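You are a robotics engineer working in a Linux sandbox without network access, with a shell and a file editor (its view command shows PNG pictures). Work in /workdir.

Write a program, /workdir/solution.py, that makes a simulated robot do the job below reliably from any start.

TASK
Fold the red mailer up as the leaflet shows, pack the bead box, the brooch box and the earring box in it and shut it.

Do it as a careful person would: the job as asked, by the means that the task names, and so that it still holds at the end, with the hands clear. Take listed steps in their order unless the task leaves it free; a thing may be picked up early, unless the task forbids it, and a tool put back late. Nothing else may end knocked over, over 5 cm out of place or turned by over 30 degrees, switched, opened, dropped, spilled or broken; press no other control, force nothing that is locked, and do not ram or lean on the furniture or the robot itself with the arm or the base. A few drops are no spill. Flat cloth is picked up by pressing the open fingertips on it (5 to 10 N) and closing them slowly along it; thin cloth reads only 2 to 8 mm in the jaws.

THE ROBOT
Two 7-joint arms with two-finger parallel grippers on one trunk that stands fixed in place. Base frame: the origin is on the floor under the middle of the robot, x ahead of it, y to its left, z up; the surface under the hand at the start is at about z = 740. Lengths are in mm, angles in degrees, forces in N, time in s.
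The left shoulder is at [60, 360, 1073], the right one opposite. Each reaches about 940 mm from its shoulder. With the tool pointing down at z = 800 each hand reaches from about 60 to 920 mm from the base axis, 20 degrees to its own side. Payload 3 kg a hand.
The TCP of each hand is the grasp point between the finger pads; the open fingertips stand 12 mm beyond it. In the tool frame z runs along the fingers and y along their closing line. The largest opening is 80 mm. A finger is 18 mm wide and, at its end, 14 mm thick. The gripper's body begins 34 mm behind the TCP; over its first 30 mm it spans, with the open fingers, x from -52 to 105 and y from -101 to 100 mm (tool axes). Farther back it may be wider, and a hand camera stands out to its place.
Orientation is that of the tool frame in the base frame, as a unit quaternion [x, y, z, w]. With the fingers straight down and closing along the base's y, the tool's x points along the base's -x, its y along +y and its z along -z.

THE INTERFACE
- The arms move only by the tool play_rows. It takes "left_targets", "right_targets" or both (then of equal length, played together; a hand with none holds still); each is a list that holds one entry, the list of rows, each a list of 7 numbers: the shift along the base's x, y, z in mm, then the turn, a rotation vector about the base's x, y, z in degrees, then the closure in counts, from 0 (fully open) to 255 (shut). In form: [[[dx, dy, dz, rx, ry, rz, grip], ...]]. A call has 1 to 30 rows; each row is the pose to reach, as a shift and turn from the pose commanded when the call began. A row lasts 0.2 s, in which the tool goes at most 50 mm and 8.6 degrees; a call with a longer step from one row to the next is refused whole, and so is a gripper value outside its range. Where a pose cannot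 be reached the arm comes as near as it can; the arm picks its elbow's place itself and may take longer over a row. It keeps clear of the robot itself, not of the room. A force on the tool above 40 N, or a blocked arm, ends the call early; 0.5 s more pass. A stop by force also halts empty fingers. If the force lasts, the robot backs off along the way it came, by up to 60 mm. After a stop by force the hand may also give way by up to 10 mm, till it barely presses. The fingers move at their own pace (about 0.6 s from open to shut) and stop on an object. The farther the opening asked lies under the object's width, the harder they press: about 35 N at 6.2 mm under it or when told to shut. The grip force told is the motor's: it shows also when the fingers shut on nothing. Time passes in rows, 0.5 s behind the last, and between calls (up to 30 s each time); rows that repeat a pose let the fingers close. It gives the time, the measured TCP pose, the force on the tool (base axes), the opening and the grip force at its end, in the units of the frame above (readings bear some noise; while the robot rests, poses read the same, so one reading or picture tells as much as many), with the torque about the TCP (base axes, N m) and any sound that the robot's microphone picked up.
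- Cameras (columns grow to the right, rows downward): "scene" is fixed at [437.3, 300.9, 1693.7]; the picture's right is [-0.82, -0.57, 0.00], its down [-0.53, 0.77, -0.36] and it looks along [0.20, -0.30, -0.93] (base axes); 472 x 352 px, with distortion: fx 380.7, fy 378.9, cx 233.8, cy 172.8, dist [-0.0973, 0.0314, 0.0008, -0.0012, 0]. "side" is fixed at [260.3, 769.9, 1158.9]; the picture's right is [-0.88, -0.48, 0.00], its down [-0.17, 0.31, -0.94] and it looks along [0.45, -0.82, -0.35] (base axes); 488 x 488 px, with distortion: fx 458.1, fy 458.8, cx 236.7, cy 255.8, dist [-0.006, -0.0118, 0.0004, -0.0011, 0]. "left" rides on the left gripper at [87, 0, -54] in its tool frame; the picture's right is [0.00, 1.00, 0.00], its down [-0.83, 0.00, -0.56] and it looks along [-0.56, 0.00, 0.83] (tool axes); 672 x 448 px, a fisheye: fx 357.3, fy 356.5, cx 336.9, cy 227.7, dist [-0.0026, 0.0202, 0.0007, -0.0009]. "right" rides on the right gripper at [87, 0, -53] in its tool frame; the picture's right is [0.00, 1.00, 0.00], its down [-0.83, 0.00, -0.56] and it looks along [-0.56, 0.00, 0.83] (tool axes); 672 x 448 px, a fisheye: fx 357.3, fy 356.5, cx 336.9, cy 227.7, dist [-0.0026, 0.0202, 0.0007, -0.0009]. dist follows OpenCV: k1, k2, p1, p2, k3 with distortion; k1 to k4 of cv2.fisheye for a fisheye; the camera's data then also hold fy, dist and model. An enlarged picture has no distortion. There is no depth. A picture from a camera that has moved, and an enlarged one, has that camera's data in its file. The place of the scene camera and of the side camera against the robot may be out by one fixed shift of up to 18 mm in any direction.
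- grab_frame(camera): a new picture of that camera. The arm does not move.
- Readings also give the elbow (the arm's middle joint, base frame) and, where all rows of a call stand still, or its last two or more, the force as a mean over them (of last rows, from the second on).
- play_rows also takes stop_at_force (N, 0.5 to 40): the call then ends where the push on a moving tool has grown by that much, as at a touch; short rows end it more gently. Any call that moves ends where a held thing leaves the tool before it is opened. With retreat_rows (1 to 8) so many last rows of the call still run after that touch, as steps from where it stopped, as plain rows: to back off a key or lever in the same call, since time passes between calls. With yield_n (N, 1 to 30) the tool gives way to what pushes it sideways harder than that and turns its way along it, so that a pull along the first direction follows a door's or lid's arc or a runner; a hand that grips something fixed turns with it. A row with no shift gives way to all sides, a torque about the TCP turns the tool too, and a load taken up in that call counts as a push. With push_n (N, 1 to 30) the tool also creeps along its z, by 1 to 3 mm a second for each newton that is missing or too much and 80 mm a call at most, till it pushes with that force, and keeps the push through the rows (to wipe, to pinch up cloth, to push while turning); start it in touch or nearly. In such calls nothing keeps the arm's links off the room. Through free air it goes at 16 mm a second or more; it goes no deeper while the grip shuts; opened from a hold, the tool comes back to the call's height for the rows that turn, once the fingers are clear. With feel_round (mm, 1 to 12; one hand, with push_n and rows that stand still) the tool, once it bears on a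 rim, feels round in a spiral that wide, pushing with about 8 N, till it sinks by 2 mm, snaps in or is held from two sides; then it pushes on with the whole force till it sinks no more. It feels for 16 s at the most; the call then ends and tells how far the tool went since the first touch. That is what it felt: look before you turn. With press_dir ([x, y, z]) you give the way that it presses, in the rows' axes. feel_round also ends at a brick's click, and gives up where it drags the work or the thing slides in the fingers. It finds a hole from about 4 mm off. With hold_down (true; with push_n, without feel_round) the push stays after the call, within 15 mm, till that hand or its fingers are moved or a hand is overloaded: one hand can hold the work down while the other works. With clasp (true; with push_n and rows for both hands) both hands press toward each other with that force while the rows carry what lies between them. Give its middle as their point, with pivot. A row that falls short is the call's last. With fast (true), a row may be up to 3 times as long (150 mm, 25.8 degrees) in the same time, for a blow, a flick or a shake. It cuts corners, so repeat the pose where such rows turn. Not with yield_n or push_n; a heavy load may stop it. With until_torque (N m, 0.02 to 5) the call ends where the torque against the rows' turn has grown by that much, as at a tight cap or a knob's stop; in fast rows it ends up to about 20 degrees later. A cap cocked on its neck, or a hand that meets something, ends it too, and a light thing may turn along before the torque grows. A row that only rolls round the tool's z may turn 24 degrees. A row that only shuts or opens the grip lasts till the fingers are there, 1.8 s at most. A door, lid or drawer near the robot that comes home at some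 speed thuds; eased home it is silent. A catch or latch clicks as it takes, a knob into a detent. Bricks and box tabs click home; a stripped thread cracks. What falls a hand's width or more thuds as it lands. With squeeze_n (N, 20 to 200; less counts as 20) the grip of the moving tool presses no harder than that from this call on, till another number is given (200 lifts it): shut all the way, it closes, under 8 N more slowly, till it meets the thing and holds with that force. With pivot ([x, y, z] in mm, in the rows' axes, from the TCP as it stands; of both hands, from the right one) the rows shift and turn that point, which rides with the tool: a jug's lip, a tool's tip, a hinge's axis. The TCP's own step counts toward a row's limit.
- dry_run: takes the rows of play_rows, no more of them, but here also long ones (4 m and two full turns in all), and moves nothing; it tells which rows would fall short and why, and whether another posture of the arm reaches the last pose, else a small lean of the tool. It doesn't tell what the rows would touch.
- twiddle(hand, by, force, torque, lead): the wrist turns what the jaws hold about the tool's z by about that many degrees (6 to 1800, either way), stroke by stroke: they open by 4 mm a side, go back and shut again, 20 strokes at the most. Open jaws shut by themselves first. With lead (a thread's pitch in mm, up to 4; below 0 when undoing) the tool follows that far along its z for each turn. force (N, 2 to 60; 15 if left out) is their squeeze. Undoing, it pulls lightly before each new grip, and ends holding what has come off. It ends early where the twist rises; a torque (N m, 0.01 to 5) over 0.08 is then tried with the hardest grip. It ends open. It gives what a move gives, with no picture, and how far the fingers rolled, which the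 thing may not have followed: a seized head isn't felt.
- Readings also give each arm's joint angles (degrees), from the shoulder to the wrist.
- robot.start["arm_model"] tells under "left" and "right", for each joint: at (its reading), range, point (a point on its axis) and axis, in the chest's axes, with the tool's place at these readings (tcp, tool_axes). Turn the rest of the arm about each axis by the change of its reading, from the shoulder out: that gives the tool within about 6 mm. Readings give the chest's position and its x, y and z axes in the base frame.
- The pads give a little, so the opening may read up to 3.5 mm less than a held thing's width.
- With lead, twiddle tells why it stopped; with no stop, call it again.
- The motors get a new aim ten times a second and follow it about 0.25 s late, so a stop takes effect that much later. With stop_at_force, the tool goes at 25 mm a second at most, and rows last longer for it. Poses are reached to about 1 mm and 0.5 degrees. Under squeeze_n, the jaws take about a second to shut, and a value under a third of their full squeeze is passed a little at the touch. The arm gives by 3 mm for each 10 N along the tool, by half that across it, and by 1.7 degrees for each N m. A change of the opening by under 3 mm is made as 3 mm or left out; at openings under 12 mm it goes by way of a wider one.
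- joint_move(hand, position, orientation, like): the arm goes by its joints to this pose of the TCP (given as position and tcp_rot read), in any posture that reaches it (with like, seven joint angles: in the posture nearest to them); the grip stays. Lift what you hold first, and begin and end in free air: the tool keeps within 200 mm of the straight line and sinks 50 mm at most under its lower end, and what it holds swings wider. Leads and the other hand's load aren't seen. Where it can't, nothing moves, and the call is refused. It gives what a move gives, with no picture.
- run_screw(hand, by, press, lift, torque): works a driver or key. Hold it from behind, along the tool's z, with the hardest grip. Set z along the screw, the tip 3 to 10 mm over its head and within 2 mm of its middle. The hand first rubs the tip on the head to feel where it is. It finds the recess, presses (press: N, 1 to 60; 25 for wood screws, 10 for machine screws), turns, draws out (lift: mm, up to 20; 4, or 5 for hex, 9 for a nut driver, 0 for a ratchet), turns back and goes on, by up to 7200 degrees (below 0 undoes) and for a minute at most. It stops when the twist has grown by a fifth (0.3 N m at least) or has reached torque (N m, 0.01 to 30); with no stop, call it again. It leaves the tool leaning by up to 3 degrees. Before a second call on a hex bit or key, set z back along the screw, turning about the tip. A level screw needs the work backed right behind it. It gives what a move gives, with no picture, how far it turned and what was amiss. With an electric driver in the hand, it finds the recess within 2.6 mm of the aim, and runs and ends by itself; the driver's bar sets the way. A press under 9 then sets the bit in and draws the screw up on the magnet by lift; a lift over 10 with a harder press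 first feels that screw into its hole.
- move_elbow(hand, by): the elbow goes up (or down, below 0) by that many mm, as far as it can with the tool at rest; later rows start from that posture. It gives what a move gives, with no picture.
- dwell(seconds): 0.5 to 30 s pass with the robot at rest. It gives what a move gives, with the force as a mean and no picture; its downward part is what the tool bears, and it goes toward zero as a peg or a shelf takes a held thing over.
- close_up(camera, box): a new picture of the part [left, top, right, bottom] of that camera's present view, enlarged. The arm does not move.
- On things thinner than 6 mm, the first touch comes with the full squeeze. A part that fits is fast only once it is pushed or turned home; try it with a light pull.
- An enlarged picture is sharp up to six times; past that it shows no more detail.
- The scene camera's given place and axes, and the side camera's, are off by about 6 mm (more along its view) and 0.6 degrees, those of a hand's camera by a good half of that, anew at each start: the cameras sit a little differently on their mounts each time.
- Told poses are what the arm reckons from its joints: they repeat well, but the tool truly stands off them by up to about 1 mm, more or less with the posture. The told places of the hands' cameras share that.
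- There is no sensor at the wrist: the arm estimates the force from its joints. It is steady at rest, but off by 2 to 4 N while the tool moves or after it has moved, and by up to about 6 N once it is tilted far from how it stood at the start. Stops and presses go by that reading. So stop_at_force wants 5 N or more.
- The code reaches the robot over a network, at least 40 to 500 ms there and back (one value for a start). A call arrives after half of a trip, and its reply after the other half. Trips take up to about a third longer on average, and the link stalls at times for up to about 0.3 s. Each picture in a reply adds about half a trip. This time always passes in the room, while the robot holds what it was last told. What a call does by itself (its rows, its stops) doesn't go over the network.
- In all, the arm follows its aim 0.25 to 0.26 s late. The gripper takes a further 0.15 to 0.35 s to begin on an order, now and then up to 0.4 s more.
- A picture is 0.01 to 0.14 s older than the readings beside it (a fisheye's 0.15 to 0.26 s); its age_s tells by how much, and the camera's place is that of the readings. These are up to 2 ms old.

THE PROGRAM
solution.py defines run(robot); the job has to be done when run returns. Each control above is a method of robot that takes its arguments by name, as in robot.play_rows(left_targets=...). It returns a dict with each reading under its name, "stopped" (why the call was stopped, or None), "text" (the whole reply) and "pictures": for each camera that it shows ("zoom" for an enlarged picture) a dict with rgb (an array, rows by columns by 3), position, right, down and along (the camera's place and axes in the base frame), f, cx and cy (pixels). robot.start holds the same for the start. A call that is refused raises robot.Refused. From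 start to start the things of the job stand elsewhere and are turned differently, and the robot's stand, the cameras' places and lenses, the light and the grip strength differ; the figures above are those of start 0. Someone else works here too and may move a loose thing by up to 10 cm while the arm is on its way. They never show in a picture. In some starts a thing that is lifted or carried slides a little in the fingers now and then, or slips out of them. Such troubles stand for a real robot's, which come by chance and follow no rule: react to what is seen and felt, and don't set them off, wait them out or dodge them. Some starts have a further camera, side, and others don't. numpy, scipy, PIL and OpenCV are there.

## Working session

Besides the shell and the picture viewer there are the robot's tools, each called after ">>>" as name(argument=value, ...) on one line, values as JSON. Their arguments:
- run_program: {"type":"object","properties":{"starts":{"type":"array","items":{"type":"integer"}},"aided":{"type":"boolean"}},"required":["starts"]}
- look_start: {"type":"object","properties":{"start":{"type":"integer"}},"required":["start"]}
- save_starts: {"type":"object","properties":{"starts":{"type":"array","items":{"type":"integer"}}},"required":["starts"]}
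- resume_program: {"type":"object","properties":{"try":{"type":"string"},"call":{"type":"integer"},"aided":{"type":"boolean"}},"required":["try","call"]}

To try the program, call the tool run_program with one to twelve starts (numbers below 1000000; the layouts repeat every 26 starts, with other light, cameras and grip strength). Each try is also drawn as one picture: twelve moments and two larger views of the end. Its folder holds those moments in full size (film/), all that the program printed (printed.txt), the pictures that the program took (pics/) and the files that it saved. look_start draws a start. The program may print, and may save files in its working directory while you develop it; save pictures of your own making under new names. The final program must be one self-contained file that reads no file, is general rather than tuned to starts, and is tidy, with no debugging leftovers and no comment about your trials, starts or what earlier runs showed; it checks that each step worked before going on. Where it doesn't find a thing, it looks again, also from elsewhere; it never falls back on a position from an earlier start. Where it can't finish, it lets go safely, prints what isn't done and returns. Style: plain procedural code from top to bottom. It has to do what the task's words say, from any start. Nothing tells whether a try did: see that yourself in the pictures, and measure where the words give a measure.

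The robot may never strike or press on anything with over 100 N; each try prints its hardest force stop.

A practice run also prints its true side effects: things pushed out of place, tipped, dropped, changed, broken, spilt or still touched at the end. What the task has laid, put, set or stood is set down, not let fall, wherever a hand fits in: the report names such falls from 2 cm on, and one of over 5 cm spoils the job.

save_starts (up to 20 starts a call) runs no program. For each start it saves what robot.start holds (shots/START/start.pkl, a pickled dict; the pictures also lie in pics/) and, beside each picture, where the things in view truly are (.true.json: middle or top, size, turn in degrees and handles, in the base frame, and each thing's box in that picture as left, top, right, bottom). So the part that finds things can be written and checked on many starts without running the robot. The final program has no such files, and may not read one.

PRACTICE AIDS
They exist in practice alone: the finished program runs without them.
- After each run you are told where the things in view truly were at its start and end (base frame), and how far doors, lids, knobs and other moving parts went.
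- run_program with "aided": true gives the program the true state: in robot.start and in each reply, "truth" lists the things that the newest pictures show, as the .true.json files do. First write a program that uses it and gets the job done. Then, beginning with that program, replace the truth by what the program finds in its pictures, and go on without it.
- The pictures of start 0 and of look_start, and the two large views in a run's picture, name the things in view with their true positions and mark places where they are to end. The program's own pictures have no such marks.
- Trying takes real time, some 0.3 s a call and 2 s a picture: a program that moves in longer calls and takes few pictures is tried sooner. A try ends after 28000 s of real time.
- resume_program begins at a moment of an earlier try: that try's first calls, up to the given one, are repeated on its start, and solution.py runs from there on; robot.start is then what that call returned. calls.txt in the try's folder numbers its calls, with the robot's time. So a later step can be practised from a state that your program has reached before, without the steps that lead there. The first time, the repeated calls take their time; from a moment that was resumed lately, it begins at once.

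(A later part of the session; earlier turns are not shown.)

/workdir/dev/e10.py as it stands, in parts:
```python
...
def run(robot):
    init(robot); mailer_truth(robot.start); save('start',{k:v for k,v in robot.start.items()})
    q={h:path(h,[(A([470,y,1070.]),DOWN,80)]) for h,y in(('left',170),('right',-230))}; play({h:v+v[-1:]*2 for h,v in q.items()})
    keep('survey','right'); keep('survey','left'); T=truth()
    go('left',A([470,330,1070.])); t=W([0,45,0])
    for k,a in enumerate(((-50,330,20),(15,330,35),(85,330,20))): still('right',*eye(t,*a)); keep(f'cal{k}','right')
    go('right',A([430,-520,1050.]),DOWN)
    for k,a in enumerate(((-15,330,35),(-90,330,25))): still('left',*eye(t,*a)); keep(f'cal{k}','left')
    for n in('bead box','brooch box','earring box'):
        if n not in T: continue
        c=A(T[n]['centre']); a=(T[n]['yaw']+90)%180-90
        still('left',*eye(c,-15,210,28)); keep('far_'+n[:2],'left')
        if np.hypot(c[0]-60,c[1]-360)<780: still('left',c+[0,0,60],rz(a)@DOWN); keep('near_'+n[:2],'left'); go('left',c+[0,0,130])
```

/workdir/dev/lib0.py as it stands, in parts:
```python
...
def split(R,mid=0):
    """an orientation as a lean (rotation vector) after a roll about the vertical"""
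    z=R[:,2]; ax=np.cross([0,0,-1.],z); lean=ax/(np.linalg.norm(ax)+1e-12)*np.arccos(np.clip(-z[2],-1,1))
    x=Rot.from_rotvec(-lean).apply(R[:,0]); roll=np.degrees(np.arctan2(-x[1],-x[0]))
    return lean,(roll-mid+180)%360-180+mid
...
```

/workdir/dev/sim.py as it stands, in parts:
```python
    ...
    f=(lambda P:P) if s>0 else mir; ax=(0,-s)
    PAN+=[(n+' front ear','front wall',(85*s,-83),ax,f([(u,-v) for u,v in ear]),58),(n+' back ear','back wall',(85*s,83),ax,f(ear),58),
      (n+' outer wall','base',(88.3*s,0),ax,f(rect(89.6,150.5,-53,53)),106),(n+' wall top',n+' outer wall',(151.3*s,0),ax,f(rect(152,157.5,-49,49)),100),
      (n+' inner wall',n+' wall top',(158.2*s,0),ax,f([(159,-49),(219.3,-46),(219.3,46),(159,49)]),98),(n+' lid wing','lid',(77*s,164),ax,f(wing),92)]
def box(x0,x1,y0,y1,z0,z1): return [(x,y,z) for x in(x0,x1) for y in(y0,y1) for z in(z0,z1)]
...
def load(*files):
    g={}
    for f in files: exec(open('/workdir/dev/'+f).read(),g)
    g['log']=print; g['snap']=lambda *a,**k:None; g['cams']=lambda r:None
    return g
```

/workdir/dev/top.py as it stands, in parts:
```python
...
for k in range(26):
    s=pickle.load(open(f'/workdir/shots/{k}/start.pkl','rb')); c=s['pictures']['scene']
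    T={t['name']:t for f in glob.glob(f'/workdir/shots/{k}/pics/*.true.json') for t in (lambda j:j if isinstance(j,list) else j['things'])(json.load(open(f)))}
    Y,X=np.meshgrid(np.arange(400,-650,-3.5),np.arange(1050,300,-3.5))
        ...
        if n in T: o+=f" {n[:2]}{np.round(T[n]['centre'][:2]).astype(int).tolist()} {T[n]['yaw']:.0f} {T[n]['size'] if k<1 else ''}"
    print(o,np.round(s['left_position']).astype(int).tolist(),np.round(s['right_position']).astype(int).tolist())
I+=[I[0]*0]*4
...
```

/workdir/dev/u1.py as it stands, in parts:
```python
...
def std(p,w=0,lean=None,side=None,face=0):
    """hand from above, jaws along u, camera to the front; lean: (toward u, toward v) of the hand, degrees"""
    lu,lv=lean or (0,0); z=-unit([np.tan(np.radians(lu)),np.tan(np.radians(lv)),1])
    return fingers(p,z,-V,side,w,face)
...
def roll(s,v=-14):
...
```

```bash
mkdir -p /workdir/src; cd /workdir/src; cat > p1.py <<'E'
"""Fold the red mailer, pack the three jewellery boxes in it and shut it.

Lengths are in mm, angles in degrees, forces in N. The mailer has a frame of its own: the origin lies on
the table under the middle of the base panel, u runs to the right along the long side, v toward the lid
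and h upward. A side is +1 (right) or -1 (left); each hand works on its own side of the mailer.
A pose is a pair of a position and a rotation matrix; a third entry, where there is one, is the opening.
"""
import re

import cv2
import numpy as np
from scipy.optimize import least_squares
from scipy.spatial.transform import Rotation

LEFT, RIGHT = -1, 1
NAME = {LEFT: 'left', RIGHT: 'right'}
U, V, H = np.eye(3)

CARD = 2.7          # thickness of the card
HALF_DEPTH = 51.5   # from the middle of the base to the creases of the front and back walls
HALF_WIDTH = 88.3   # the same for the side walls
WALL = 63.0         # from the foot of a wall to its top
RIM = 65.7          # top of the folded side walls
BOX_HEIGHT = 16.0
BOX_SIZE = {'bead box': (55.0, 36.0), 'earring box': (50.0, 40.0), 'brooch box': (46.0, 46.0)}

robot = None
known = {}      # what the pictures have told: the mailer's pose, its creases' angles, the cameras' errors
aim = {}        # side: the pose and opening last commanded
latest = {}     # the robot's newest readings


class Trouble(Exception):
    """A step did not go as planned."""


# ---------------------------------------------------------------- geometry

def vec(*values):
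    return np.array(values, float)


def unit(v):
    return np.asarray(v, float) / np.linalg.norm(v, axis=-1, keepdims=True)


def sin(a):
    return np.sin(np.radians(a))


def cos(a):
    return np.cos(np.radians(a))


def turn(axis, a):
    return cv2.Rodrigues(np.radians(a) * np.asarray(axis, float))[0]


def wrapped(a, period=360):
    return (a + period / 2) % period - period / 2


def tool_axes(z, x):
    z = unit(z)
    x = unit(x - z * (x @ z))
    return np.column_stack([x, np.cross(z, x), z])


DOWN = tool_axes(-H, -U)


def mailer_frame():
    return vec(known['x'], known['y'], known['z']), turn(H, known['yaw'])


def in_room(point):
    origin, axes = mailer_frame()
    return origin + axes @ point


def in_mailer(point):
    origin, axes = mailer_frame()
    return (point - origin) @ axes


# ---------------------------------------------------------------- the mailer's panels

def rectangle(u0, u1, v0, v1):
    return [(u0, v0), (u1, v0), (u1, v1), (u0, v1)]


def describe_panels():
    """For each panel of the flat blank: its parent, a point and the axis of its crease, and its outline."""
    tuck = [(73.5, 215.3), (73.5, 252), (69, 264), (57, 271)]
    ear = [(86.3, 54.8), (128, 54.8), (132.5, 59), (132.5, 97.7), (106.5, 111.2), (86.3, 112.7)]
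    wing = [(78.3, 118), (92, 122), (106, 130), (118, 143), (127, 160), (131, 175), (132, 190), (78.3, 210)]
    panels = {
        'base': (None, None, None, rectangle(-87, 87, -50.3, 50.3)),
        'front': ('base', -HALF_DEPTH * V, -U, rectangle(-84, 84, -114.5, -52.8)),
        'back': ('base', HALF_DEPTH * V, U, rectangle(-84, 84, 52.8, 113.3)),
        'lid': ('back', 114.6 * V, U, rectangle(-77, 77, 115.9, 213)),
        'tuck': ('lid', 214 * V, U, tuck + [(-u, v) for u, v in tuck[::-1]]),
    }
    for side, name in NAME.items():
        for part, parent, crease, outline in (
                ('front ear', 'front', 85, [(u, -v) for u, v in ear]),
                ('back ear', 'back', 85, ear),
                ('wall', 'base', HALF_WIDTH, rectangle(89.6, 150.5, -53, 53)),
                ('wall top', f'{name} wall', 151.3, rectangle(152, 157.5, -49, 49)),
                ('inner wall', f'{name} wall top', 158.2, [(159, -49), (219.3, -46), (219.3, 46), (159, 49)]),
                ('wing', 'lid', 77, wing)):
            panels[f'{name} {part}'] = (parent, side * crease * U, -side * V, [(side * u, v) for u, v in outline])
    return panels


def sample_outline(corners, spacing):
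    """Points along a convex outline, and the outward normal at each."""
    corners = np.array([(u, v, 0) for u, v in corners], float)
    points, normals = [], []
    for a, b in zip(corners, np.roll(corners, -1, 0)):
        normal = unit(np.cross(b - a, H))
        count = max(1, int(np.linalg.norm(b - a) / spacing))
        points += [a + (b - a) * (k + 1) / (count + 1) for k in range(count)]
        normals += [normal * np.sign(normal @ (a - corners.mean(0)))] * count
    return np.array(points), np.array(normals)


PANELS = describe_panels()
CREASES = [name for name in PANELS if name != 'base']
OUTLINES = {name: sample_outline(panel[3], 4) for name, panel in PANELS.items()}
BORDERS = {name: sample_outline(panel[3], 1000) for name, panel in PANELS.items()}


def panel_poses(state):
    """Where each panel stands in the room, as an offset and a rotation of the flat blank."""
    poses = {'base': (vec(state['x'], state['y'], state['z'] + CARD / 2), turn(H, state['yaw']))}
    for name in CREASES:
        parent, point, axis, _ = PANELS[name]
        offset, axes = poses[parent]
        fold = turn(axis, state[name])
        poses[name] = (offset + axes @ (point - fold @ point), axes @ fold)
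    return poses


def first_hit(poses, eye, points):
    """How far along each ray from the eye to a point the first panel lies; 1 is at the point itself."""
    nearest = np.full(len(points), np.inf)
    for name, (offset, axes) in poses.items():
        start, rays = (eye - offset) @ axes, (points - eye) @ axes
        share = (np.sign(start[2]) * CARD / 2 - start[2]) / (rays[:, 2] + 1e-9)
        on_border, normals = BORDERS[name]
        inside = ((start + share[:, None] * rays) @ normals.T <= (on_border * normals).sum(1)).all(1)
        nearest = np.where(inside & (share > 0), np.minimum(nearest, share), nearest)
    return nearest


# ---------------------------------------------------------------- pictures

def mount_keys(side):
    return [f'{NAME[side]} camera {k}' for k in range(6)]


def make_view(side, picture):
    """A hand camera's picture, with the colour measures that the searches use."""
    rgb = cv2.GaussianBlur(np.asarray(picture['rgb'], np.float32), (0, 0), 0.6)
    red, green, blue = cv2.split(rgb)
    view = dict(picture, side=side, colour=rgb)
    view['axes'] = np.column_stack([picture['right'], picture['down'], picture['along']])
    view['redness'] = (red - green) / (red + green + 12)
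    view['red level'] = red - 1.15 * green
    view['warmth'] = (red - blue) / (red + green + blue + 30)
    return view


def camera_pose(view, state):
    error = np.array([state[key] for key in mount_keys(view['side'])])
    return view['position'] + view['axes'] @ error[:3], view['axes'] @ turn(error[3:], 1)


def project(view, state, points):
    eye, axes = camera_pose(view, state)
    seen = (points - eye) @ axes
    radius = np.hypot(seen[..., 0], seen[..., 1]) + 1e-9
    angle = np.arctan2(radius, seen[..., 2])
    bent = angle * (1 + sum(k * angle ** (2 * n + 2) for n, k in enumerate(view['dist'])))
    return seen[..., :2] * (bent / radius)[..., None] * [view['f'], view['fy']] + [view['cx'], view['cy']]


def in_sight(view, pixels):
    """Which pixels lie in the picture and clear of the hand's own open fingers."""
    column, row = pixels[..., 0], pixels[..., 1]
    height, width = view['colour'].shape[:2]
    fingers = (row > 0.69 * height) & (np.abs(column - view['cx']) > 0.14 * width)
    return (column > 4) & (column < width - 5) & (row > 4) & (row < 0.92 * height) & ~fingers


def pick_up_pixels(image, pixels):
    pixels = pixels.astype(np.float32)
    return cv2.remap(image, pixels[..., 0], pixels[..., 1], cv2.INTER_LINEAR, borderMode=cv2.BORDER_REPLICATE)


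def find_edges(level, is_inside, pixels, normals, reach):
    """Search along each normal for the step from the thing to what lies round it.

    Gives the offsets in pixels and which searches found a step."""
    offsets = np.arange(-reach - 3, reach + 3.1, 0.5)
    line = pixels[:, None] + normals[:, None] * offsets[:, None]
    profile, inside = pick_up_pixels(level, line), is_inside(line)
    step = np.roll(profile, 2, 1) - np.roll(profile, -2, 1)
    likely = np.roll(inside, 4, 1) & ~(np.roll(inside, -2, 1) & np.roll(inside, -4, 1))
    likely &= (step >= np.roll(step, 1, 1)) & (step >= np.roll(step, -1, 1)) & (np.abs(offsets) <= reach)
    score = np.maximum(step, 0) * likely * np.exp(-(offsets / reach) ** 2)
    best, rows = score.argmax(1), np.arange(len(pixels))
    before, peak, after = (step[rows, best + k] for k in (-1, 0, 1))
    fraction = (after - before) / (2 * np.maximum(2 * peak - before - after, 1e-6))
    return offsets[best] + 0.5 * fraction, score[rows, best] > 0


def mailer_edges(view, state, reach, names=None):
    """Match the panels' outlines with the borders of red in the picture.

    Gives, for every outline point that ought to show: its panel, its place on the blank, the pixel found
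    for it, the outline's normal in the picture and whether the search found anything."""
    poses = panel_poses(state)
    eye = camera_pose(view, state)[0]
    parts = []
    for name in names or PANELS:
        offset, axes = poses[name]
        flat, outward = OUTLINES[name]
        facing = ((eye - offset) @ axes)[2]
        flat = flat + H * np.sign(facing) * CARD / 2
        slant = abs(facing) / np.linalg.norm(offset + flat @ axes.T - eye, axis=1)
        notch = (name == 'front') & (np.abs(flat[:, 0]) < 14) & (outward[:, 1] < 0)
        use = (slant > 0.1) & ~notch
        parts.append((np.full(use.sum(), name), flat[use], offset + flat[use] @ axes.T, outward[use] @ axes.T,
                      np.cross(H, outward[use]) @ axes.T))
    panel, flat, points, outward, along = (np.concatenate(column) for column in zip(*parts))
    rays = unit(points - eye)
    distance = np.linalg.norm(points - eye, axis=1)
    across = unit(np.cross(along, rays))
    across *= (np.sign((across * outward).sum(1)) * distance / view['f'])[:, None]
    pixels = project(view, state, points)
    normals = unit(project(view, state, points + across) - pixels)
    tangents = unit(project(view, state, points + along) - pixels)
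    normals = unit(normals - tangents * (normals * tangents).sum(1, keepdims=True))
    unhidden = first_hit(poses, eye, points - outward) > 1 - 1.5 / distance
    skyline = np.isinf(first_hit(poses, eye, points + 2.5 * across) + 0) & np.isinf(first_hit(poses, eye, points + 6 * across))
    cut_shows = is_cut(panel, flat) & (CARD * -(outward * rays).sum(1) > 2 * distance / view['f'])
    use = unhidden & (skyline | cut_shows) & in_sight(view, pixels)
    if not use.any():
        return panel[use], flat[use], pixels[use], normals[use], use[use]
    offsets, found = find_edges(view['red level'], lambda line: pick_up_pixels(view['redness'], line) > 0.33,
                                pixels[use], normals[use], reach)
    return panel[use], flat[use], pixels[use] + normals[use] * offsets[:, None], normals[use], found


def is_cut(panel, flat):
    """Which outline points lie on a cut edge, where the card shows its brown core, and not at a crease."""
    cut = np.ones(len(flat), bool)
    for name in CREASES:
        parent, point, axis, _ = PANELS[name]
        near = np.abs((flat - point) @ np.cross(axis, H)) < 1.6
        cut &= ~(near & ((panel == name) | (panel == parent)))
    return cut


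def adjust(state, doubts, misses):
    """Change the entries named in doubts, each within about its doubt, till the misses in pixels are least."""
    keys = list(doubts)
    start, scale = np.array([state[key] for key in keys]), np.array([doubts[key] for key in keys])

    def changed(step):
        return {**state, **dict(zip(keys, start + step * scale))}

    def residuals(step):
        miss = misses(changed(step))
        return np.concatenate([np.sign(miss) * np.sqrt(np.log1p(miss ** 2)), step])

    return changed(least_squares(residuals, np.zeros(len(keys)), method='lm', max_nfev=12 * len(keys)).x)


def fit_mailer(views, state, doubts, reaches):
    """Fit the model to the pictures, searching ever nearer. Gives the state and the share of edges found."""
    for reach in reaches:
        matches = [mailer_edges(view, state, reach) for view in views]
        share = np.concatenate([match[4] for match in matches] + [np.zeros(20)]).mean()
        matches = [[column[match[4]] for column in match[:4]] for match in matches]
        members = [{name: match[0] == name for name in set(match[0])} for match in matches]

        def misses(trial):
            poses, result = panel_poses(trial), []
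            for view, (_, flat, pixels, normals), member in zip(views, matches, members):
                points = np.empty_like(flat)
                for name, rows in member.items():
                    points[rows] = poses[name][0] + flat[rows] @ poses[name][1].T
                result.append(((project(view, trial, points) - pixels) * normals).sum(1))
            return np.concatenate(result) / max(0.7, reach / 4)

        state = adjust(state, doubts, misses)
    return state, share


# ---------------------------------------------------------------- the table seen from above

CELL = 3.0
MAP_X, MAP_Y = np.meshgrid(np.arange(250, 1150, CELL), np.arange(-750, 600, CELL), indexing='ij')


def from_above(view, key, height=0):
    """One measure of the picture laid out on the table's plane, and where it was seen."""
    pixels = project(view, known, np.dstack([MAP_X, MAP_Y, np.full_like(MAP_X, known['z'] + height)]))
    return pick_up_pixels(view[key], pixels), in_sight(view, pixels)


def to_cells(points):
    """Room points as OpenCV's (column, row) on the map."""
    return np.stack([points[..., 1] - MAP_Y[0, 0], points[..., 0] - MAP_X[0, 0]], -1) / CELL


def search_blank(views):
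    """The place and turn where the flat blank's shape best covers the red on the table, and how well."""
    evidence = np.zeros(MAP_X.shape, np.float32)
    for view in views:
        redness, seen = from_above(view, 'redness')
        evidence += seen * np.where(redness > 0.33, 1, -1)
    evidence = cv2.copyMakeBorder(np.sign(evidence), 100, 100, 100, 100, cv2.BORDER_CONSTANT)
    results = []
    for yaw in range(-180, 180, 3):
        shape = np.zeros((201, 201), np.float32)
        for panel in PANELS.values():
            corners = np.array(panel[3]) @ turn(H, yaw)[:2, :2].T
            cv2.fillConvexPoly(shape, np.int32(np.round(corners[:, ::-1] / CELL + 100)), 1)
        shape = 2 * shape - cv2.dilate(shape, np.ones((15, 15)))
        _, best, _, (column, row) = cv2.minMaxLoc(cv2.matchTemplate(evidence, shape, cv2.TM_CCORR))
        results.append((best / np.abs(shape).sum(), MAP_X[row, column], MAP_Y[row, column], yaw))
    quality, x, y, yaw = max(results)
    return {'x': x, 'y': y, 'yaw': yaw}, quality
E
cat > ../dev/vt.py <<'E'
import pickle,glob,sys,time,numpy as np,cv2
g={}; exec(open('/workdir/src/p1.py').read(),g); globals().update(g)
def reset():
    known.clear(); known.update({'x':0,'y':0,'yaw':0,'z':740.,**{k:0. for k in CREASES},**{k:0. for s in NAME for k in mount_keys(s)}})
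def ld(f):
    d=pickle.load(open(f,'rb')); v=make_view(LEFT if f.endswith('left.pkl') else RIGHT,d['pic']); v['truth']={t['name']:t for t in d['truth']}; return v
def draw(v,state,reach=3,z=1):
    im=cv2.resize(np.ascontiguousarray(v['rgb'][...,::-1]),None,fx=z,fy=z,interpolation=cv2.INTER_CUBIC); panel,flat,px,n,found=mailer_edges(v,state,reach); P=panel_poses(state)
    for a,f,ok in zip(panel,flat,found):
        q=(project(v,state,P[a][0]+P[a][1]@f)+0.5)*z-0.5; cv2.circle(im,tuple(np.round(q).astype(int)),1,(0,255,0) if ok else (255,0,0),-1)
    return im
def sheet(I,per=2,f='/workdir/v/a.png'):
    I=I+[I[0]*0]*(-len(I)%per); cv2.imwrite(f,np.vstack([np.hstack(I[i:i+per]) for i in range(0,len(I),per)]))
E
cat > ../dev/vt1.py <<'E'
from vt import *
for d in sorted(glob.glob('/workdir/runs/028*')):
    reset(); t0=time.time(); sv=[ld(f'{d}/survey_{h}.pkl') for h in('right','left')]; cal=[ld(f) for f in sorted(glob.glob(d+'/cal*.pkl'))]
    m=[t for t in pickle.load(open(d+'/start.pkl','rb'))['truth'] if t['name']=='red mailer'][0]
    pose,q=search_blank(sv); known.update(pose); t1=time.time()
    s,sh=fit_mailer(sv[:1],dict(known),{'x':10,'y':10,'yaw':3},(12,6,3)); 
    print(d[-8:],m['centre'],m['yaw'],'coarse',pose,round(q,2),'| one',np.round([s['x'],s['y'],s['yaw']],1),round(sh,2),round(t1-t0,1))
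    D={'x':10,'y':10,'yaw':3,'z':2,**{k:(3 if i<3 else 0.4) for h in NAME for i,k in enumerate(mount_keys(h))}}
    s,sh=fit_mailer(sv[:1]+cal,s,D,(16,8,4,2)); print('   all',np.round([s['x'],s['y'],s['yaw'],s['z']],2),round(sh,2),[np.round([s[k] for k in mount_keys(h)],2).tolist() for h in NAME],round(time.time()-t1,1))
    for v in sv+cal:
        s2,sh=fit_mailer([v],s,{'x':10,'y':10,'yaw':3},(4,2)); print('  ',np.round([s2[k]-s[k] for k in('x','y','yaw')],1),round(sh,2),end='')
    print(); pickle.dump(s,open(d+'/state.pkl','wb'))
sheet([draw(v,s) for v in [sv[0]]+cal[:3]])
E
cd ../dev; python3 vt1.py
```

```text
_start10 [616.0, -138.0, 741.0] -35.0 coarse {'x': np.float64(1033.0), 'y': np.float64(-549.0), 'yaw': 144} 0.09 | one [1033. -549.  144.] 0.0 1.3
   all [1033. -549.  144.  740.] 0.0 [[0.0, 0.0, 0.0, 0.0, 0.0, 0.0], [0.0, 0.0, 0.0, 0.0, 0.0, 0.0]] 0.5
   [0. 0. 0.] 0.0   [0. 0. 0.] 0.0   [0. 0. 0.] 0.0   [0. 0. 0.] 0.0   [0. 0. 0.] 0.0   [0. 0. 0.] 0.0   [0. 0. 0.] 0.0
_start12 [620.0, -257.0, 741.0] -82.0 coarse {'x': np.float64(625.0), 'y': np.float64(-255.0), 'yaw': -81} 0.4 | one [ 630.7 -253.4  -82. ] 0.13 1.7
   all [ 623.13 -267.04  -82.74  729.16] 0.11 [[-5.38, -0.22, -19.65, -0.49, 0.12, 0.03], [-8.1, -9.63, -10.81, -0.77, 0.24, 0.77]] 9.3
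   [ 2.9 -2.   0.2] 0.11   [ 5.9  6.6 -2.3] 0.06   [ 0.6 -0.  -0.2] 0.1   [-0.2  0.5 -0.3] 0.14   [-1.4  3.3 -0.7] 0.09   [ 0.5 -3.7  0.1] 0.1   [-1.  -1.1  0.6] 0.16
_start13 [679.0, -242.0, 741.0] -121.0 coarse {'x': np.float64(1039.0), 'y': np.float64(-558.0), 'yaw': 144} 0.08 | one [1039. -558.  144.] 0.0 1.1
   all [1028.69 -564.96  145.62  740.65] 0.01 [[2.25, -4.4, 1.19, 0.65, 0.36, 0.06], [-1.42, 1.94, -1.73, -0.23, -0.16, -0.07]] 2.4
   [0. 0. 0.] 0.0   [0. 0. 0.] 0.0   [-0.4 -0.7 -0. ] 0.0   [-0.2  0.1 -0.2] 0.01   [0. 0. 0.] 0.0   [0. 0. 0.] 0.0   [ 0.8 -0.5  0.3] 0.04
_start18 [509.0, -101.0, 741.0] -127.0 coarse {'x': np.float64(508.0), 'y': np.float64(-102.0), 'yaw': -126} 0.19 | one [ 504.7  -84.  -125.9] 0.07 1.2
   all [ 499.69  -95.65 -124.32  737.23] 0.09 [[2.44, -4.31, -2.03, -0.05, -0.64, -0.08], [-12.06, -2.99, -0.92, -1.16, -0.13, -0.39]] 8.2
   [ 4.5  1.  -0.8] 0.06   [-5.8 -5.9  0.4] 0.07   [-0.7  0.3  0.1] 0.1   [-4.9  1.8  1. ] 0.09   [ 6.4 -3.9 -2.2] 0.21   [-1.5 -1.5  0.2] 0.06   [ 0.2 -1.2 -1. ] 0.05
_start21 [652.0, -262.0, 741.0] -107.0 coarse {'x': np.float64(1030.0), 'y': np.float64(-546.0), 'yaw': 147} 0.09 | one [1035.5 -550.3  146.7] 0.03 1.0
   all [1024.72 -548.22  145.33  738.4 ] 0.03 [[-0.91, 4.7, -1.03, -0.7, -0.12, -0.17], [0.39, -0.37, 1.27, 0.09, 0.12, 0.02]] 1.6
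   [-0. -0.  0.] 0.01   [-14.1   9.6   0.8] 0.07   [-1.1 -1.6 -0.6] 0.04   [2.6 2.  0.9] 0.05   [-1.8 -2.  -0.8] 0.04   [-0.3 -0.5  0.1] 0.0   [-2.2  3.   0.3] 0.04
_start25 [627.0, -218.0, 742.0] -134.0 coarse {'x': np.float64(625.0), 'y': np.float64(-222.0), 'yaw': -135} 0.67 | one [ 631.2 -228.2 -138. ] 0.18 0.9
   all [ 633.1  -223.86 -135.76  737.3 ] 0.17 [[2.53, 10.29, 2.17, 0.65, 0.05, 0.52], [-9.19, -3.99, -13.09, -1.63, 2.21, -1.23]] 4.5
   [ 0.7 -0.5 -0.1] 0.17   [-4.1  2.4  1.4] 0.35   [2.2 3.5 0.6] 0.16   [-0.1  0.   0. ] 0.2   [-0.6  0.2  0.1] 0.28   [-0.3 -1.1 -0.3] 0.13   [-1.1 -0.6  0.1] 0.14
```

View /workdir/v/a.png

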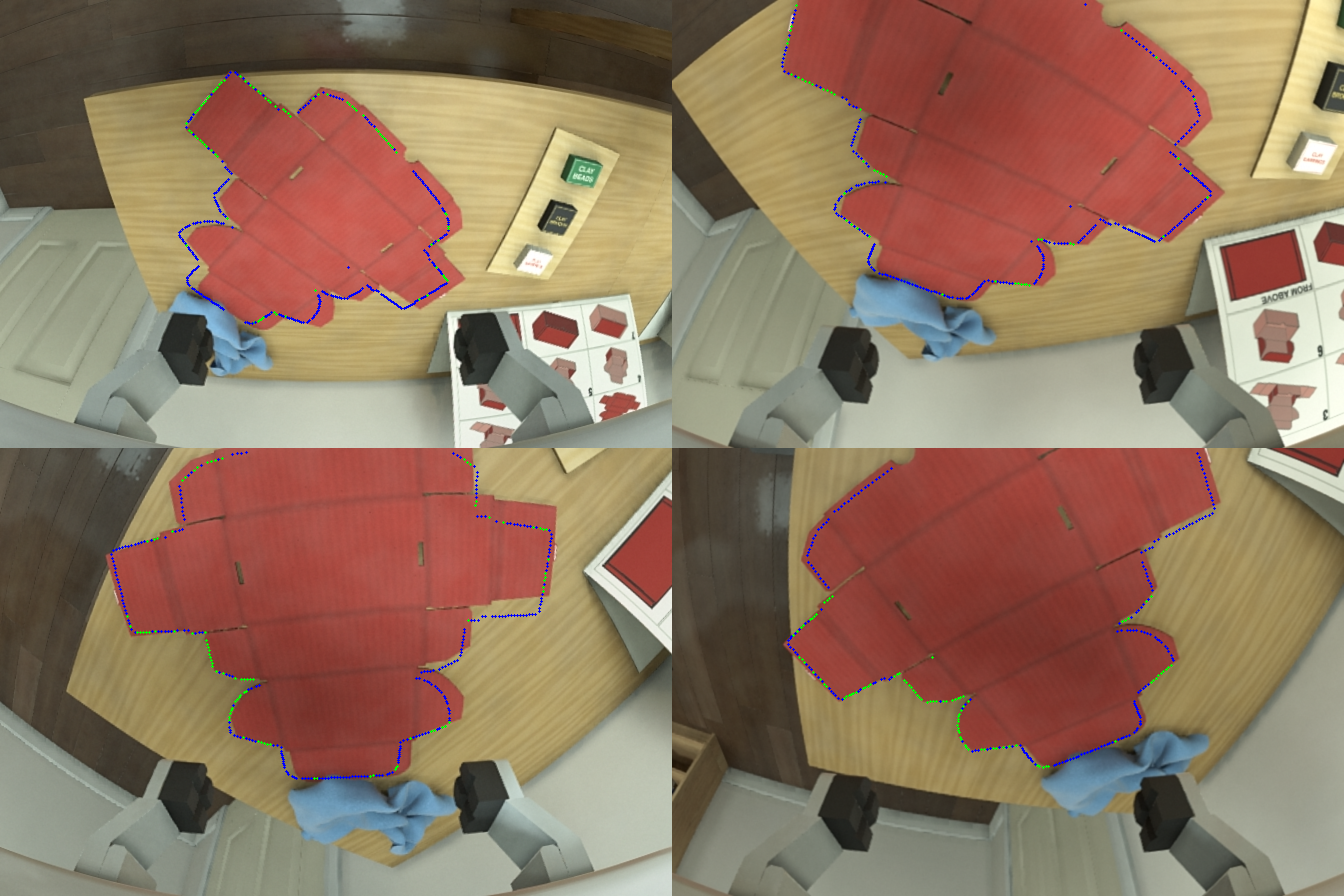

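```bash
cd /workdir/dev; cat > vt2.py <<'E'
from vt import *
def stats(v,c,yaw):
    known.update(x=c[0],y=c[1],yaw=yaw); P=np.array([in_room(vec(u,w,3)) for u in range(-70,71,10) for w in range(-100,200,10)]); px=project(v,known,P); ok=in_sight(v,px)
    if ok.sum()<20: return ''
    col=pick_up_pixels(v['colour'],px[ok][None])[0]; r=pick_up_pixels(v['redness'],px[ok][None])[0]
    P=np.array([in_room(vec(u,w,0)) for u in (-170,-160,160,170) for w in range(70,140,10)]); px=project(v,known,P); ok=in_sight(v,px); w=pick_up_pixels(v['colour'],px[ok][None])[0] if ok.any() else np.zeros((1,3))
    return f'{np.median(col,0).astype(int).tolist()} {np.percentile(r,[10,50,90]).round(2).tolist()} wood{np.median(w,0).astype(int).tolist()}'.replace(', ',',')
for k in range(26):
    reset(); s=pickle.load(open(f'/workdir/shots/{k}/start.pkl','rb'))
    import json
    T={t['name']:t for f in glob.glob(f'/workdir/shots/{k}/pics/*.true.json') for t in (lambda j:j if isinstance(j,list) else j['things'])(json.load(open(f)))}; m=T['red mailer']
    v=make_view(RIGHT,s['pictures']['right']); vl=make_view(LEFT,s['pictures']['left']); print(k,stats(v,m['centre'],m['yaw']),'|',stats(vl,m['centre'],m['yaw']))
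E
python3 vt2.py | sed 's/0000000[0-9]*//g; s/9999999[0-9]*//g' | cut -c1-170
```

```text
0 [172,77,69] [0.34,0.36,0.38] wood[178,157,104] | [160,83,80] [0.28,0.3,0.32] wood[170,168,122]
1 [124,55,46] [0.34,0.36,0.38] wood[124,111,69] | [158,75,71] [0.32,0.34,0.35] wood[168,155,107]
2 [156,76,72] [0.31,0.33,0.35] wood[153,145,101] | [153,77,72] [0.3,0.31,0.33] wood[155,151,106]
3 [179,79,69] [0.35,0.37,0.39] wood[172,148,97] | [170,81,76] [0.32,0.34,0.36] wood[161,147,103]
4 [157,73,67] [0.33,0.34,0.36] wood[138,125,86] | [158,71,61] [0.34,0.36,0.38] wood[163,143,91]
5 [171,90,89] [0.27,0.29,0.31] wood[152,155,114] | [160,79,76] [0.3,0.32,0.34] wood[154,147,102]
6 [181,89,84] [0.3,0.32,0.34] wood[181,171,122] | [183,83,75] [0.34,0.36,0.37] wood[178,155,105]
7 [140,67,63] [0.31,0.33,0.35] wood[144,138,97] | [144,68,64] [0.32,0.34,0.35] wood[160,149,104]
8 [150,73,66] [0.31,0.33,0.35] wood[143,136,89] | [189,92,84] [0.31,0.33,0.35] wood[0,0,0]
9 [158,78,73] [0.3,0.32,0.34] wood[144,136,95] | [184,93,85] [0.3,0.31,0.33] wood[159,150,100]
10 [157,77,73] [0.3,0.32,0.34] wood[154,148,108] | [164,80,75] [0.3,0.32,0.34] wood[157,149,107]
11 [181,89,81] [0.3,0.32,0.34] wood[184,175,119] | [177,84,73] [0.32,0.34,0.35] wood[178,164,105]
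12 [194,92,83] [0.32,0.34,0.36] wood[207,186,123] | [134,63,57] [0.32,0.34,0.36] wood[140,130,86]
13 [182,92,86] [0.29,0.31,0.33] wood[180,173,121] | [161,74,66] [0.33,0.35,0.37] wood[176,156,103]
14 [171,81,73] [0.32,0.34,0.36] wood[165,151,101] | [139,65,60] [0.32,0.34,0.36] wood[143,131,89]
15 [192,87,76] [0.34,0.36,0.38] wood[191,166,110] | [154,73,66] [0.32,0.34,0.35] wood[160,150,103]
16 [183,89,85] [0.31,0.33,0.35] wood[171,160,115] | [169,81,78] [0.31,0.33,0.35] wood[177,163,117]
17 [139,63,59] [0.33,0.35,0.37] wood[132,119,80] | [136,62,59] [0.33,0.35,0.37] wood[141,128,87]
18 [168,83,80] [0.29,0.32,0.34] wood[173,166,123] | [209,99,89] [0.33,0.34,0.36] wood[204,183,126]
19 [201,101,93] [0.3,0.32,0.34] wood[179,170,118] | [164,80,76] [0.31,0.32,0.34] wood[168,159,114]
20 [176,78,68] [0.35,0.37,0.39] wood[177,152,100] | [178,81,71] [0.34,0.36,0.37] wood[184,162,106]
21 [168,83,76] [0.3,0.32,0.34] wood[161,154,104] | [154,74,67] [0.31,0.33,0.35] wood[159,149,103]
22 [158,75,68] [0.31,0.33,0.35] wood[157,147,101] | 
23 [183,90,83] [0.31,0.33,0.34] wood[181,169,118] | [154,77,71] [0.3,0.32,0.33] wood[162,157,110]
24 [186,90,79] [0.31,0.33,0.35] wood[167,153,99] | [178,97,90] [0.26,0.28,0.3] wood[176,181,126]
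25 [196,92,82] [0.32,0.34,0.36] wood[163,146,97] | [163,74,64] [0.34,0.36,0.37] wood[160,141,92]
```

```bash
cd /workdir/src; sed -i 's/> 0.33/> RED/; s/^BOX_HEIGHT = 16.0/RED = 0.19          # the least redness of the card in a picture\nBOX_HEIGHT = 16.0/' p1.py; grep -n "RED" p1.py; cd ../dev; python3 vt1.py | sed 's/np.float64//g'
```

```text
24:RED = 0.19          # the least redness of the card in a picture
253:    offsets, found = find_edges(view['red level'], lambda line: pick_up_pixels(view['redness'], line) > RED,
326:        evidence += seen * np.where(redness > RED, 1, -1)
_start10 [616.0, -138.0, 741.0] -35.0 coarse {'x': (616.0), 'y': (-141.0), 'yaw': -36} 0.88 | one [ 614.4 -136.2  -35.3] 0.94 1.5
   all [ 615.34 -138.26  -35.13  739.63] 0.96 [[1.76, 2.38, 5.47, 0.11, -0.02, 0.12], [-2.09, 1.98, -0.02, 0.12, -0.02, -0.2]] 3.8
   [-0.  -0.1 -0. ] 0.94   [ 2.6 -3.3  0. ] 0.94   [ 2.5 -2.3  0. ] 0.92   [-0.3  0.2 -0. ] 0.93   [ 0.7 -0.   0.1] 0.93   [-0.2  0.1  0. ] 0.92   [-0.3  0.4  0. ] 0.92
_start12 [620.0, -257.0, 741.0] -82.0 coarse {'x': (625.0), 'y': (-255.0), 'yaw': -81} 0.9 | one [ 622.  -251.4  -82.1] 0.94 1.1
   all [ 619.24 -256.86  -82.03  739.45] 0.98 [[-0.16, 1.86, -4.31, 0.14, -0.18, -0.61], [-4.11, -4.15, 5.79, -0.1, -0.07, 0.04]] 2.8
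   [ 0.3 -0.1 -0. ] 0.94   [ 2.   0.2 -0. ] 0.89   [0.1 0.1 0. ] 0.93   [-0.1 -0.   0. ] 0.91   [-0.1  0.2 -0. ] 0.92   [-0.1  0.1  0. ] 0.93   [-0.1 -0.3 -0. ] 0.92
_start13 [679.0, -242.0, 741.0] -121.0 coarse {'x': (682.0), 'y': (-252.0), 'yaw': -120} 0.87 | one [ 680.6 -249.  -121.1] 0.93 1.2
   all [ 679.99 -243.21 -120.73  742.82] 0.98 [[0.55, -4.19, -4.07, 0.15, -0.11, -0.07], [1.68, 3.77, -8.12, 0.24, 0.6, -0.04]] 2.9
   [ 0.1  0.  -0. ] 0.94   [ 0.2 -0.3  0. ] 0.88   [ 0.5 -0.1  0. ] 0.93   [-0.  -0.1  0. ] 0.93   [-0.7  0.4  0.1] 0.93   [-0.1 -0.1  0. ] 0.92   [-0. -0. -0.] 0.94
_start18 [509.0, -101.0, 741.0] -127.0 coarse {'x': (508.0), 'y': (-102.0), 'yaw': -126} 0.9 | one [ 507.3 -108.1 -126.9] 0.58 0.9
   all [ 508.98 -100.94 -127.04  737.57] 0.98 [[-1.94, -3.55, 0.11, -0.19, 0.02, 0.04], [1.67, -1.13, -10.74, -0.11, 0.02, 0.05]] 2.6
   [0.3 0.5 0. ] 0.94   [-2.8 -0.3 -0.1] 0.95   [-0.5 -0.4  0. ] 0.93   [-0.1  0.2  0.1] 0.93   [ 0.1 -0.5 -0. ] 0.92   [0.3 0.2 0. ] 0.93   [ 0.1  0.1 -0. ] 0.93
_start21 [652.0, -262.0, 741.0] -107.0 coarse {'x': (655.0), 'y': (-261.0), 'yaw': -108} 0.92 | one [ 654.  -261.8 -107.2] 0.94 0.9
   all [ 650.88 -262.6  -107.08  739.81] 0.97 [[0.19, 0.09, -0.91, -0.17, 0.09, 0.02], [-1.83, -2.6, 3.08, 0.1, 0.03, -0.12]] 2.5
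   [ 0.  0. -0.] 0.94   [ 1.3  0.6 -0.1] 0.92   [-0.1  0.5 -0. ] 0.93   [-0.   0.1  0.1] 0.92   [-0.2 -1.1  0.1] 0.92   [0.1 0.1 0. ] 0.93   [ 0.  -0.1 -0.1] 0.92
_start25 [627.0, -218.0, 742.0] -134.0 coarse {'x': (625.0), 'y': (-222.0), 'yaw': -135} 0.89 | one [ 622.3 -220.  -134.3] 0.81 0.8
   all [ 626.96 -217.94 -134.4   742.92] 0.96 [[4.24, 4.12, 1.88, 0.05, -0.52, 0.06], [1.55, 3.08, -7.05, -0.66, 0.15, 0.22]] 3.2
   [-0.1  0.   0. ] 0.93   [ 1.2 -2.8 -0.1] 0.91   [ 1.2  0.8 -0. ] 0.92   [ 0.2 -0.4  0. ] 0.91   [-0.   0.7  0.1] 0.9   [-0.5 -0.4 -0. ] 0.91   [-0.1 -0.1 -0. ] 0.92
```

View /workdir/v/a.png

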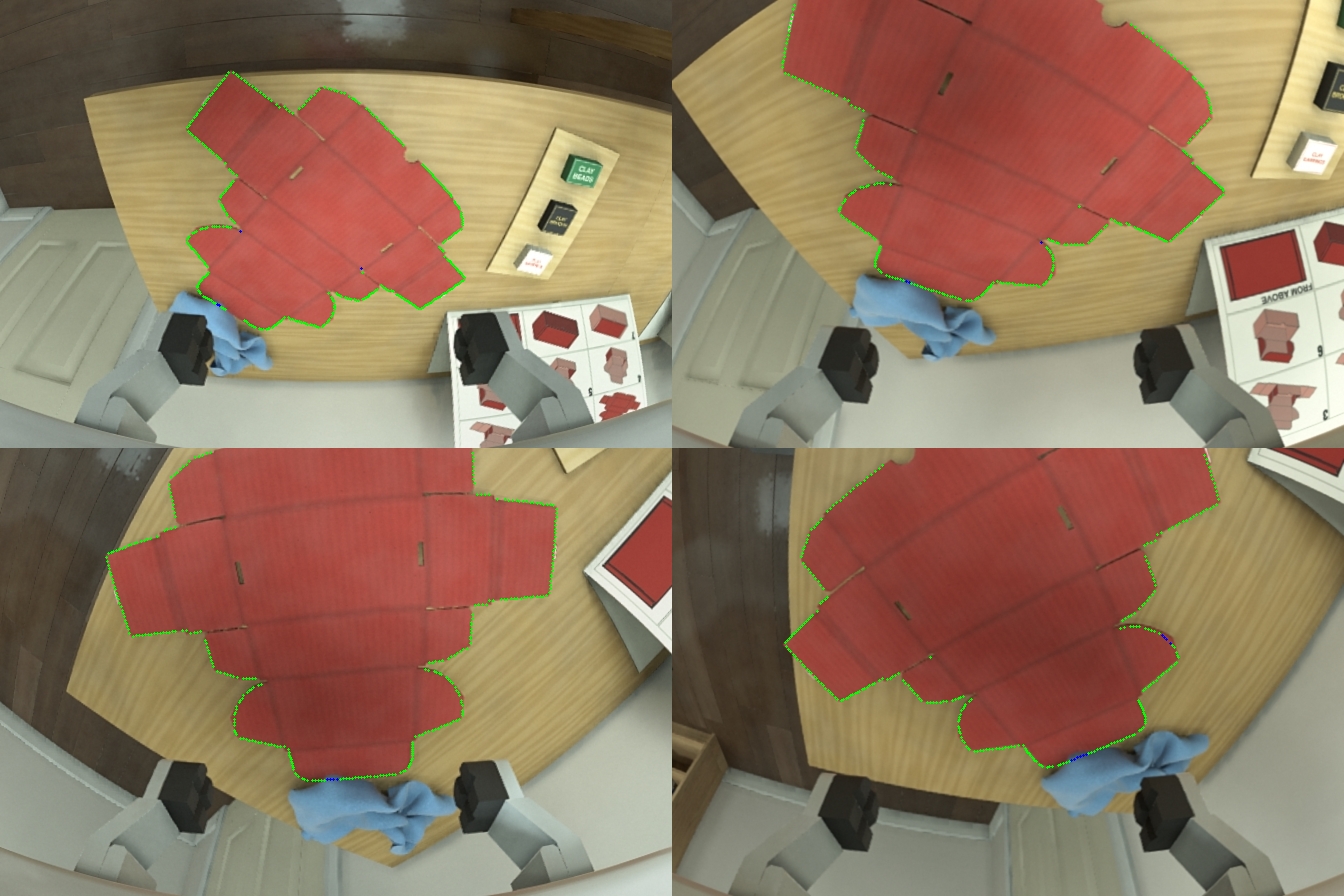

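```bash
cd /workdir/dev; cat > vt3.py <<'E'
from vt import *
import scipy; print(scipy.__version__)
np.set_printoptions(suppress=True,linewidth=200)
for d in sorted(glob.glob('/workdir/runs/028*'))[:4]:
    s=pickle.load(open(d+'/state.pkl','rb')); s['z']=740.; print(d)
    for f in sorted(glob.glob(d+'/cal*.pkl')+glob.glob(d+'/survey*.pkl'),key=lambda f:f[-9:]+f):
        v=ld(f); D={k:(30 if i<3 else 4) for i,k in enumerate(mount_keys(v['side']))}
        s2,sh=fit_mailer([v],s,D,(8,4,2,2)); panel,flat,px,n,found=mailer_edges(v,s2,2); P=panel_poses(s2); Q=np.array([P[a][0]+P[a][1]@q for a,q in zip(panel,flat)]); r=((project(v,s2,Q)-px)*n).sum(1)[found]
        print('  ',f.split('/')[-1][:-4].ljust(13),np.round([s2[k] for k in D],2),len(r),round(r.mean(),2),round(r.std(),2),v['age_s'])
E
python3 vt3.py
```

```text
1.16.1
/workdir/runs/028_start10
   cal0_left     [2.39 1.23 3.15 0.21 0.11 0.21] 302 -0.04 0.55 0.197
   cal1_left     [ 1.41  2.05  4.84  0.01 -0.07  0.19] 304 -0.06 0.49 0.185
   survey_left   [4.74 2.75 3.63 0.35 0.02 0.24] 347 -0.02 0.42 0.204
   cal0_right    [-1.04  2.93 -0.07  0.19 -0.15 -0.26] 314 0.06 0.62 0.181
   cal1_right    [-3.62  2.59 -0.28  0.14  0.16 -0.12] 302 -0.07 0.52 0.197
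   cal2_right    [-1.06  1.63 -0.48  0.08 -0.22 -0.22] 300 -0.1 0.59 0.206
   survey_right  [-3.25  3.41  0.22  0.25  0.13 -0.21] 336 -0.05 0.42 0.208
/workdir/runs/028_start12
   cal0_left     [-1.06  2.31 -4.72  0.14 -0.09 -0.55] 333 -0.06 0.52 0.23
   cal1_left     [ 0.97  3.97 -4.51  0.38 -0.32 -0.65] 299 -0.03 0.57 0.233
   survey_left   [ -1.46   1.75 -10.3    0.19   0.16  -0.54] 251 -0.04 0.32 0.223
   cal0_right    [-3.58 -3.31  5.15 -0.02 -0.13  0.03] 288 -0.04 0.59 0.226
   cal1_right    [-3.81 -4.66  5.27 -0.27 -0.13  0.02] 327 -0.07 0.48 0.223
   cal2_right    [-4.87 -3.27  5.56 -0.05  0.05  0.03] 290 0.0 0.62 0.211
   survey_right  [-3.72 -4.93  5.43 -0.2  -0.1   0.04] 369 -0.06 0.45 0.194
/workdir/runs/028_start13
   cal0_left     [ 0.14 -5.73 -2.25  0.31 -0.06 -0.03] 340 -0.07 0.5 0.161
   cal1_left     [-0.5  -5.97 -1.53  0.07 -0.01  0.04] 336 -0.05 0.51 0.163
   survey_left   [-1.39 -5.87 -3.85  0.14  0.16 -0.03] 195 -0.07 0.34 0.157
   cal0_right    [ 1.84  0.98 -6.18  0.01  0.59 -0.01] 331 -0.05 0.55 0.201
   cal1_right    [ 2.08  1.99 -5.84  0.26  0.56 -0.04] 304 -0.04 0.5 0.202
   cal2_right    [ 1.03  1.87 -5.85  0.15  0.69 -0.03] 321 0.02 0.61 0.226
   survey_right  [ 2.55  1.68 -5.26  0.19  0.49 -0.1 ] 330 -0.04 0.36 0.223
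/workdir/runs/028_start18
   cal0_left     [ 0.45 -1.83 -1.27 -0.25 -0.24 -0.07] 334 -0.08 0.5 0.233
   cal1_left     [-1.49 -1.49 -2.26 -0.02 -0.04 -0.05] 296 -0.04 0.55 0.217
   survey_left   [-0.22 -0.1  -1.46 -0.2  -0.05 -0.09] 363 -0.05 0.41 0.234
   cal0_right    [  0.66  -0.56 -12.85  -0.25   0.14   0.15] 336 -0.06 0.57 0.215
   cal1_right    [  0.87   0.01 -12.97  -0.16   0.11   0.09] 302 -0.02 0.52 0.223
   cal2_right    [  0.66   0.22 -12.59  -0.09   0.19   0.06] 311 -0.0 0.54 0.207
   survey_right  [  1.59   0.97 -13.65  -0.02  -0.05   0.05] 341 -0.02 0.51 0.202
```

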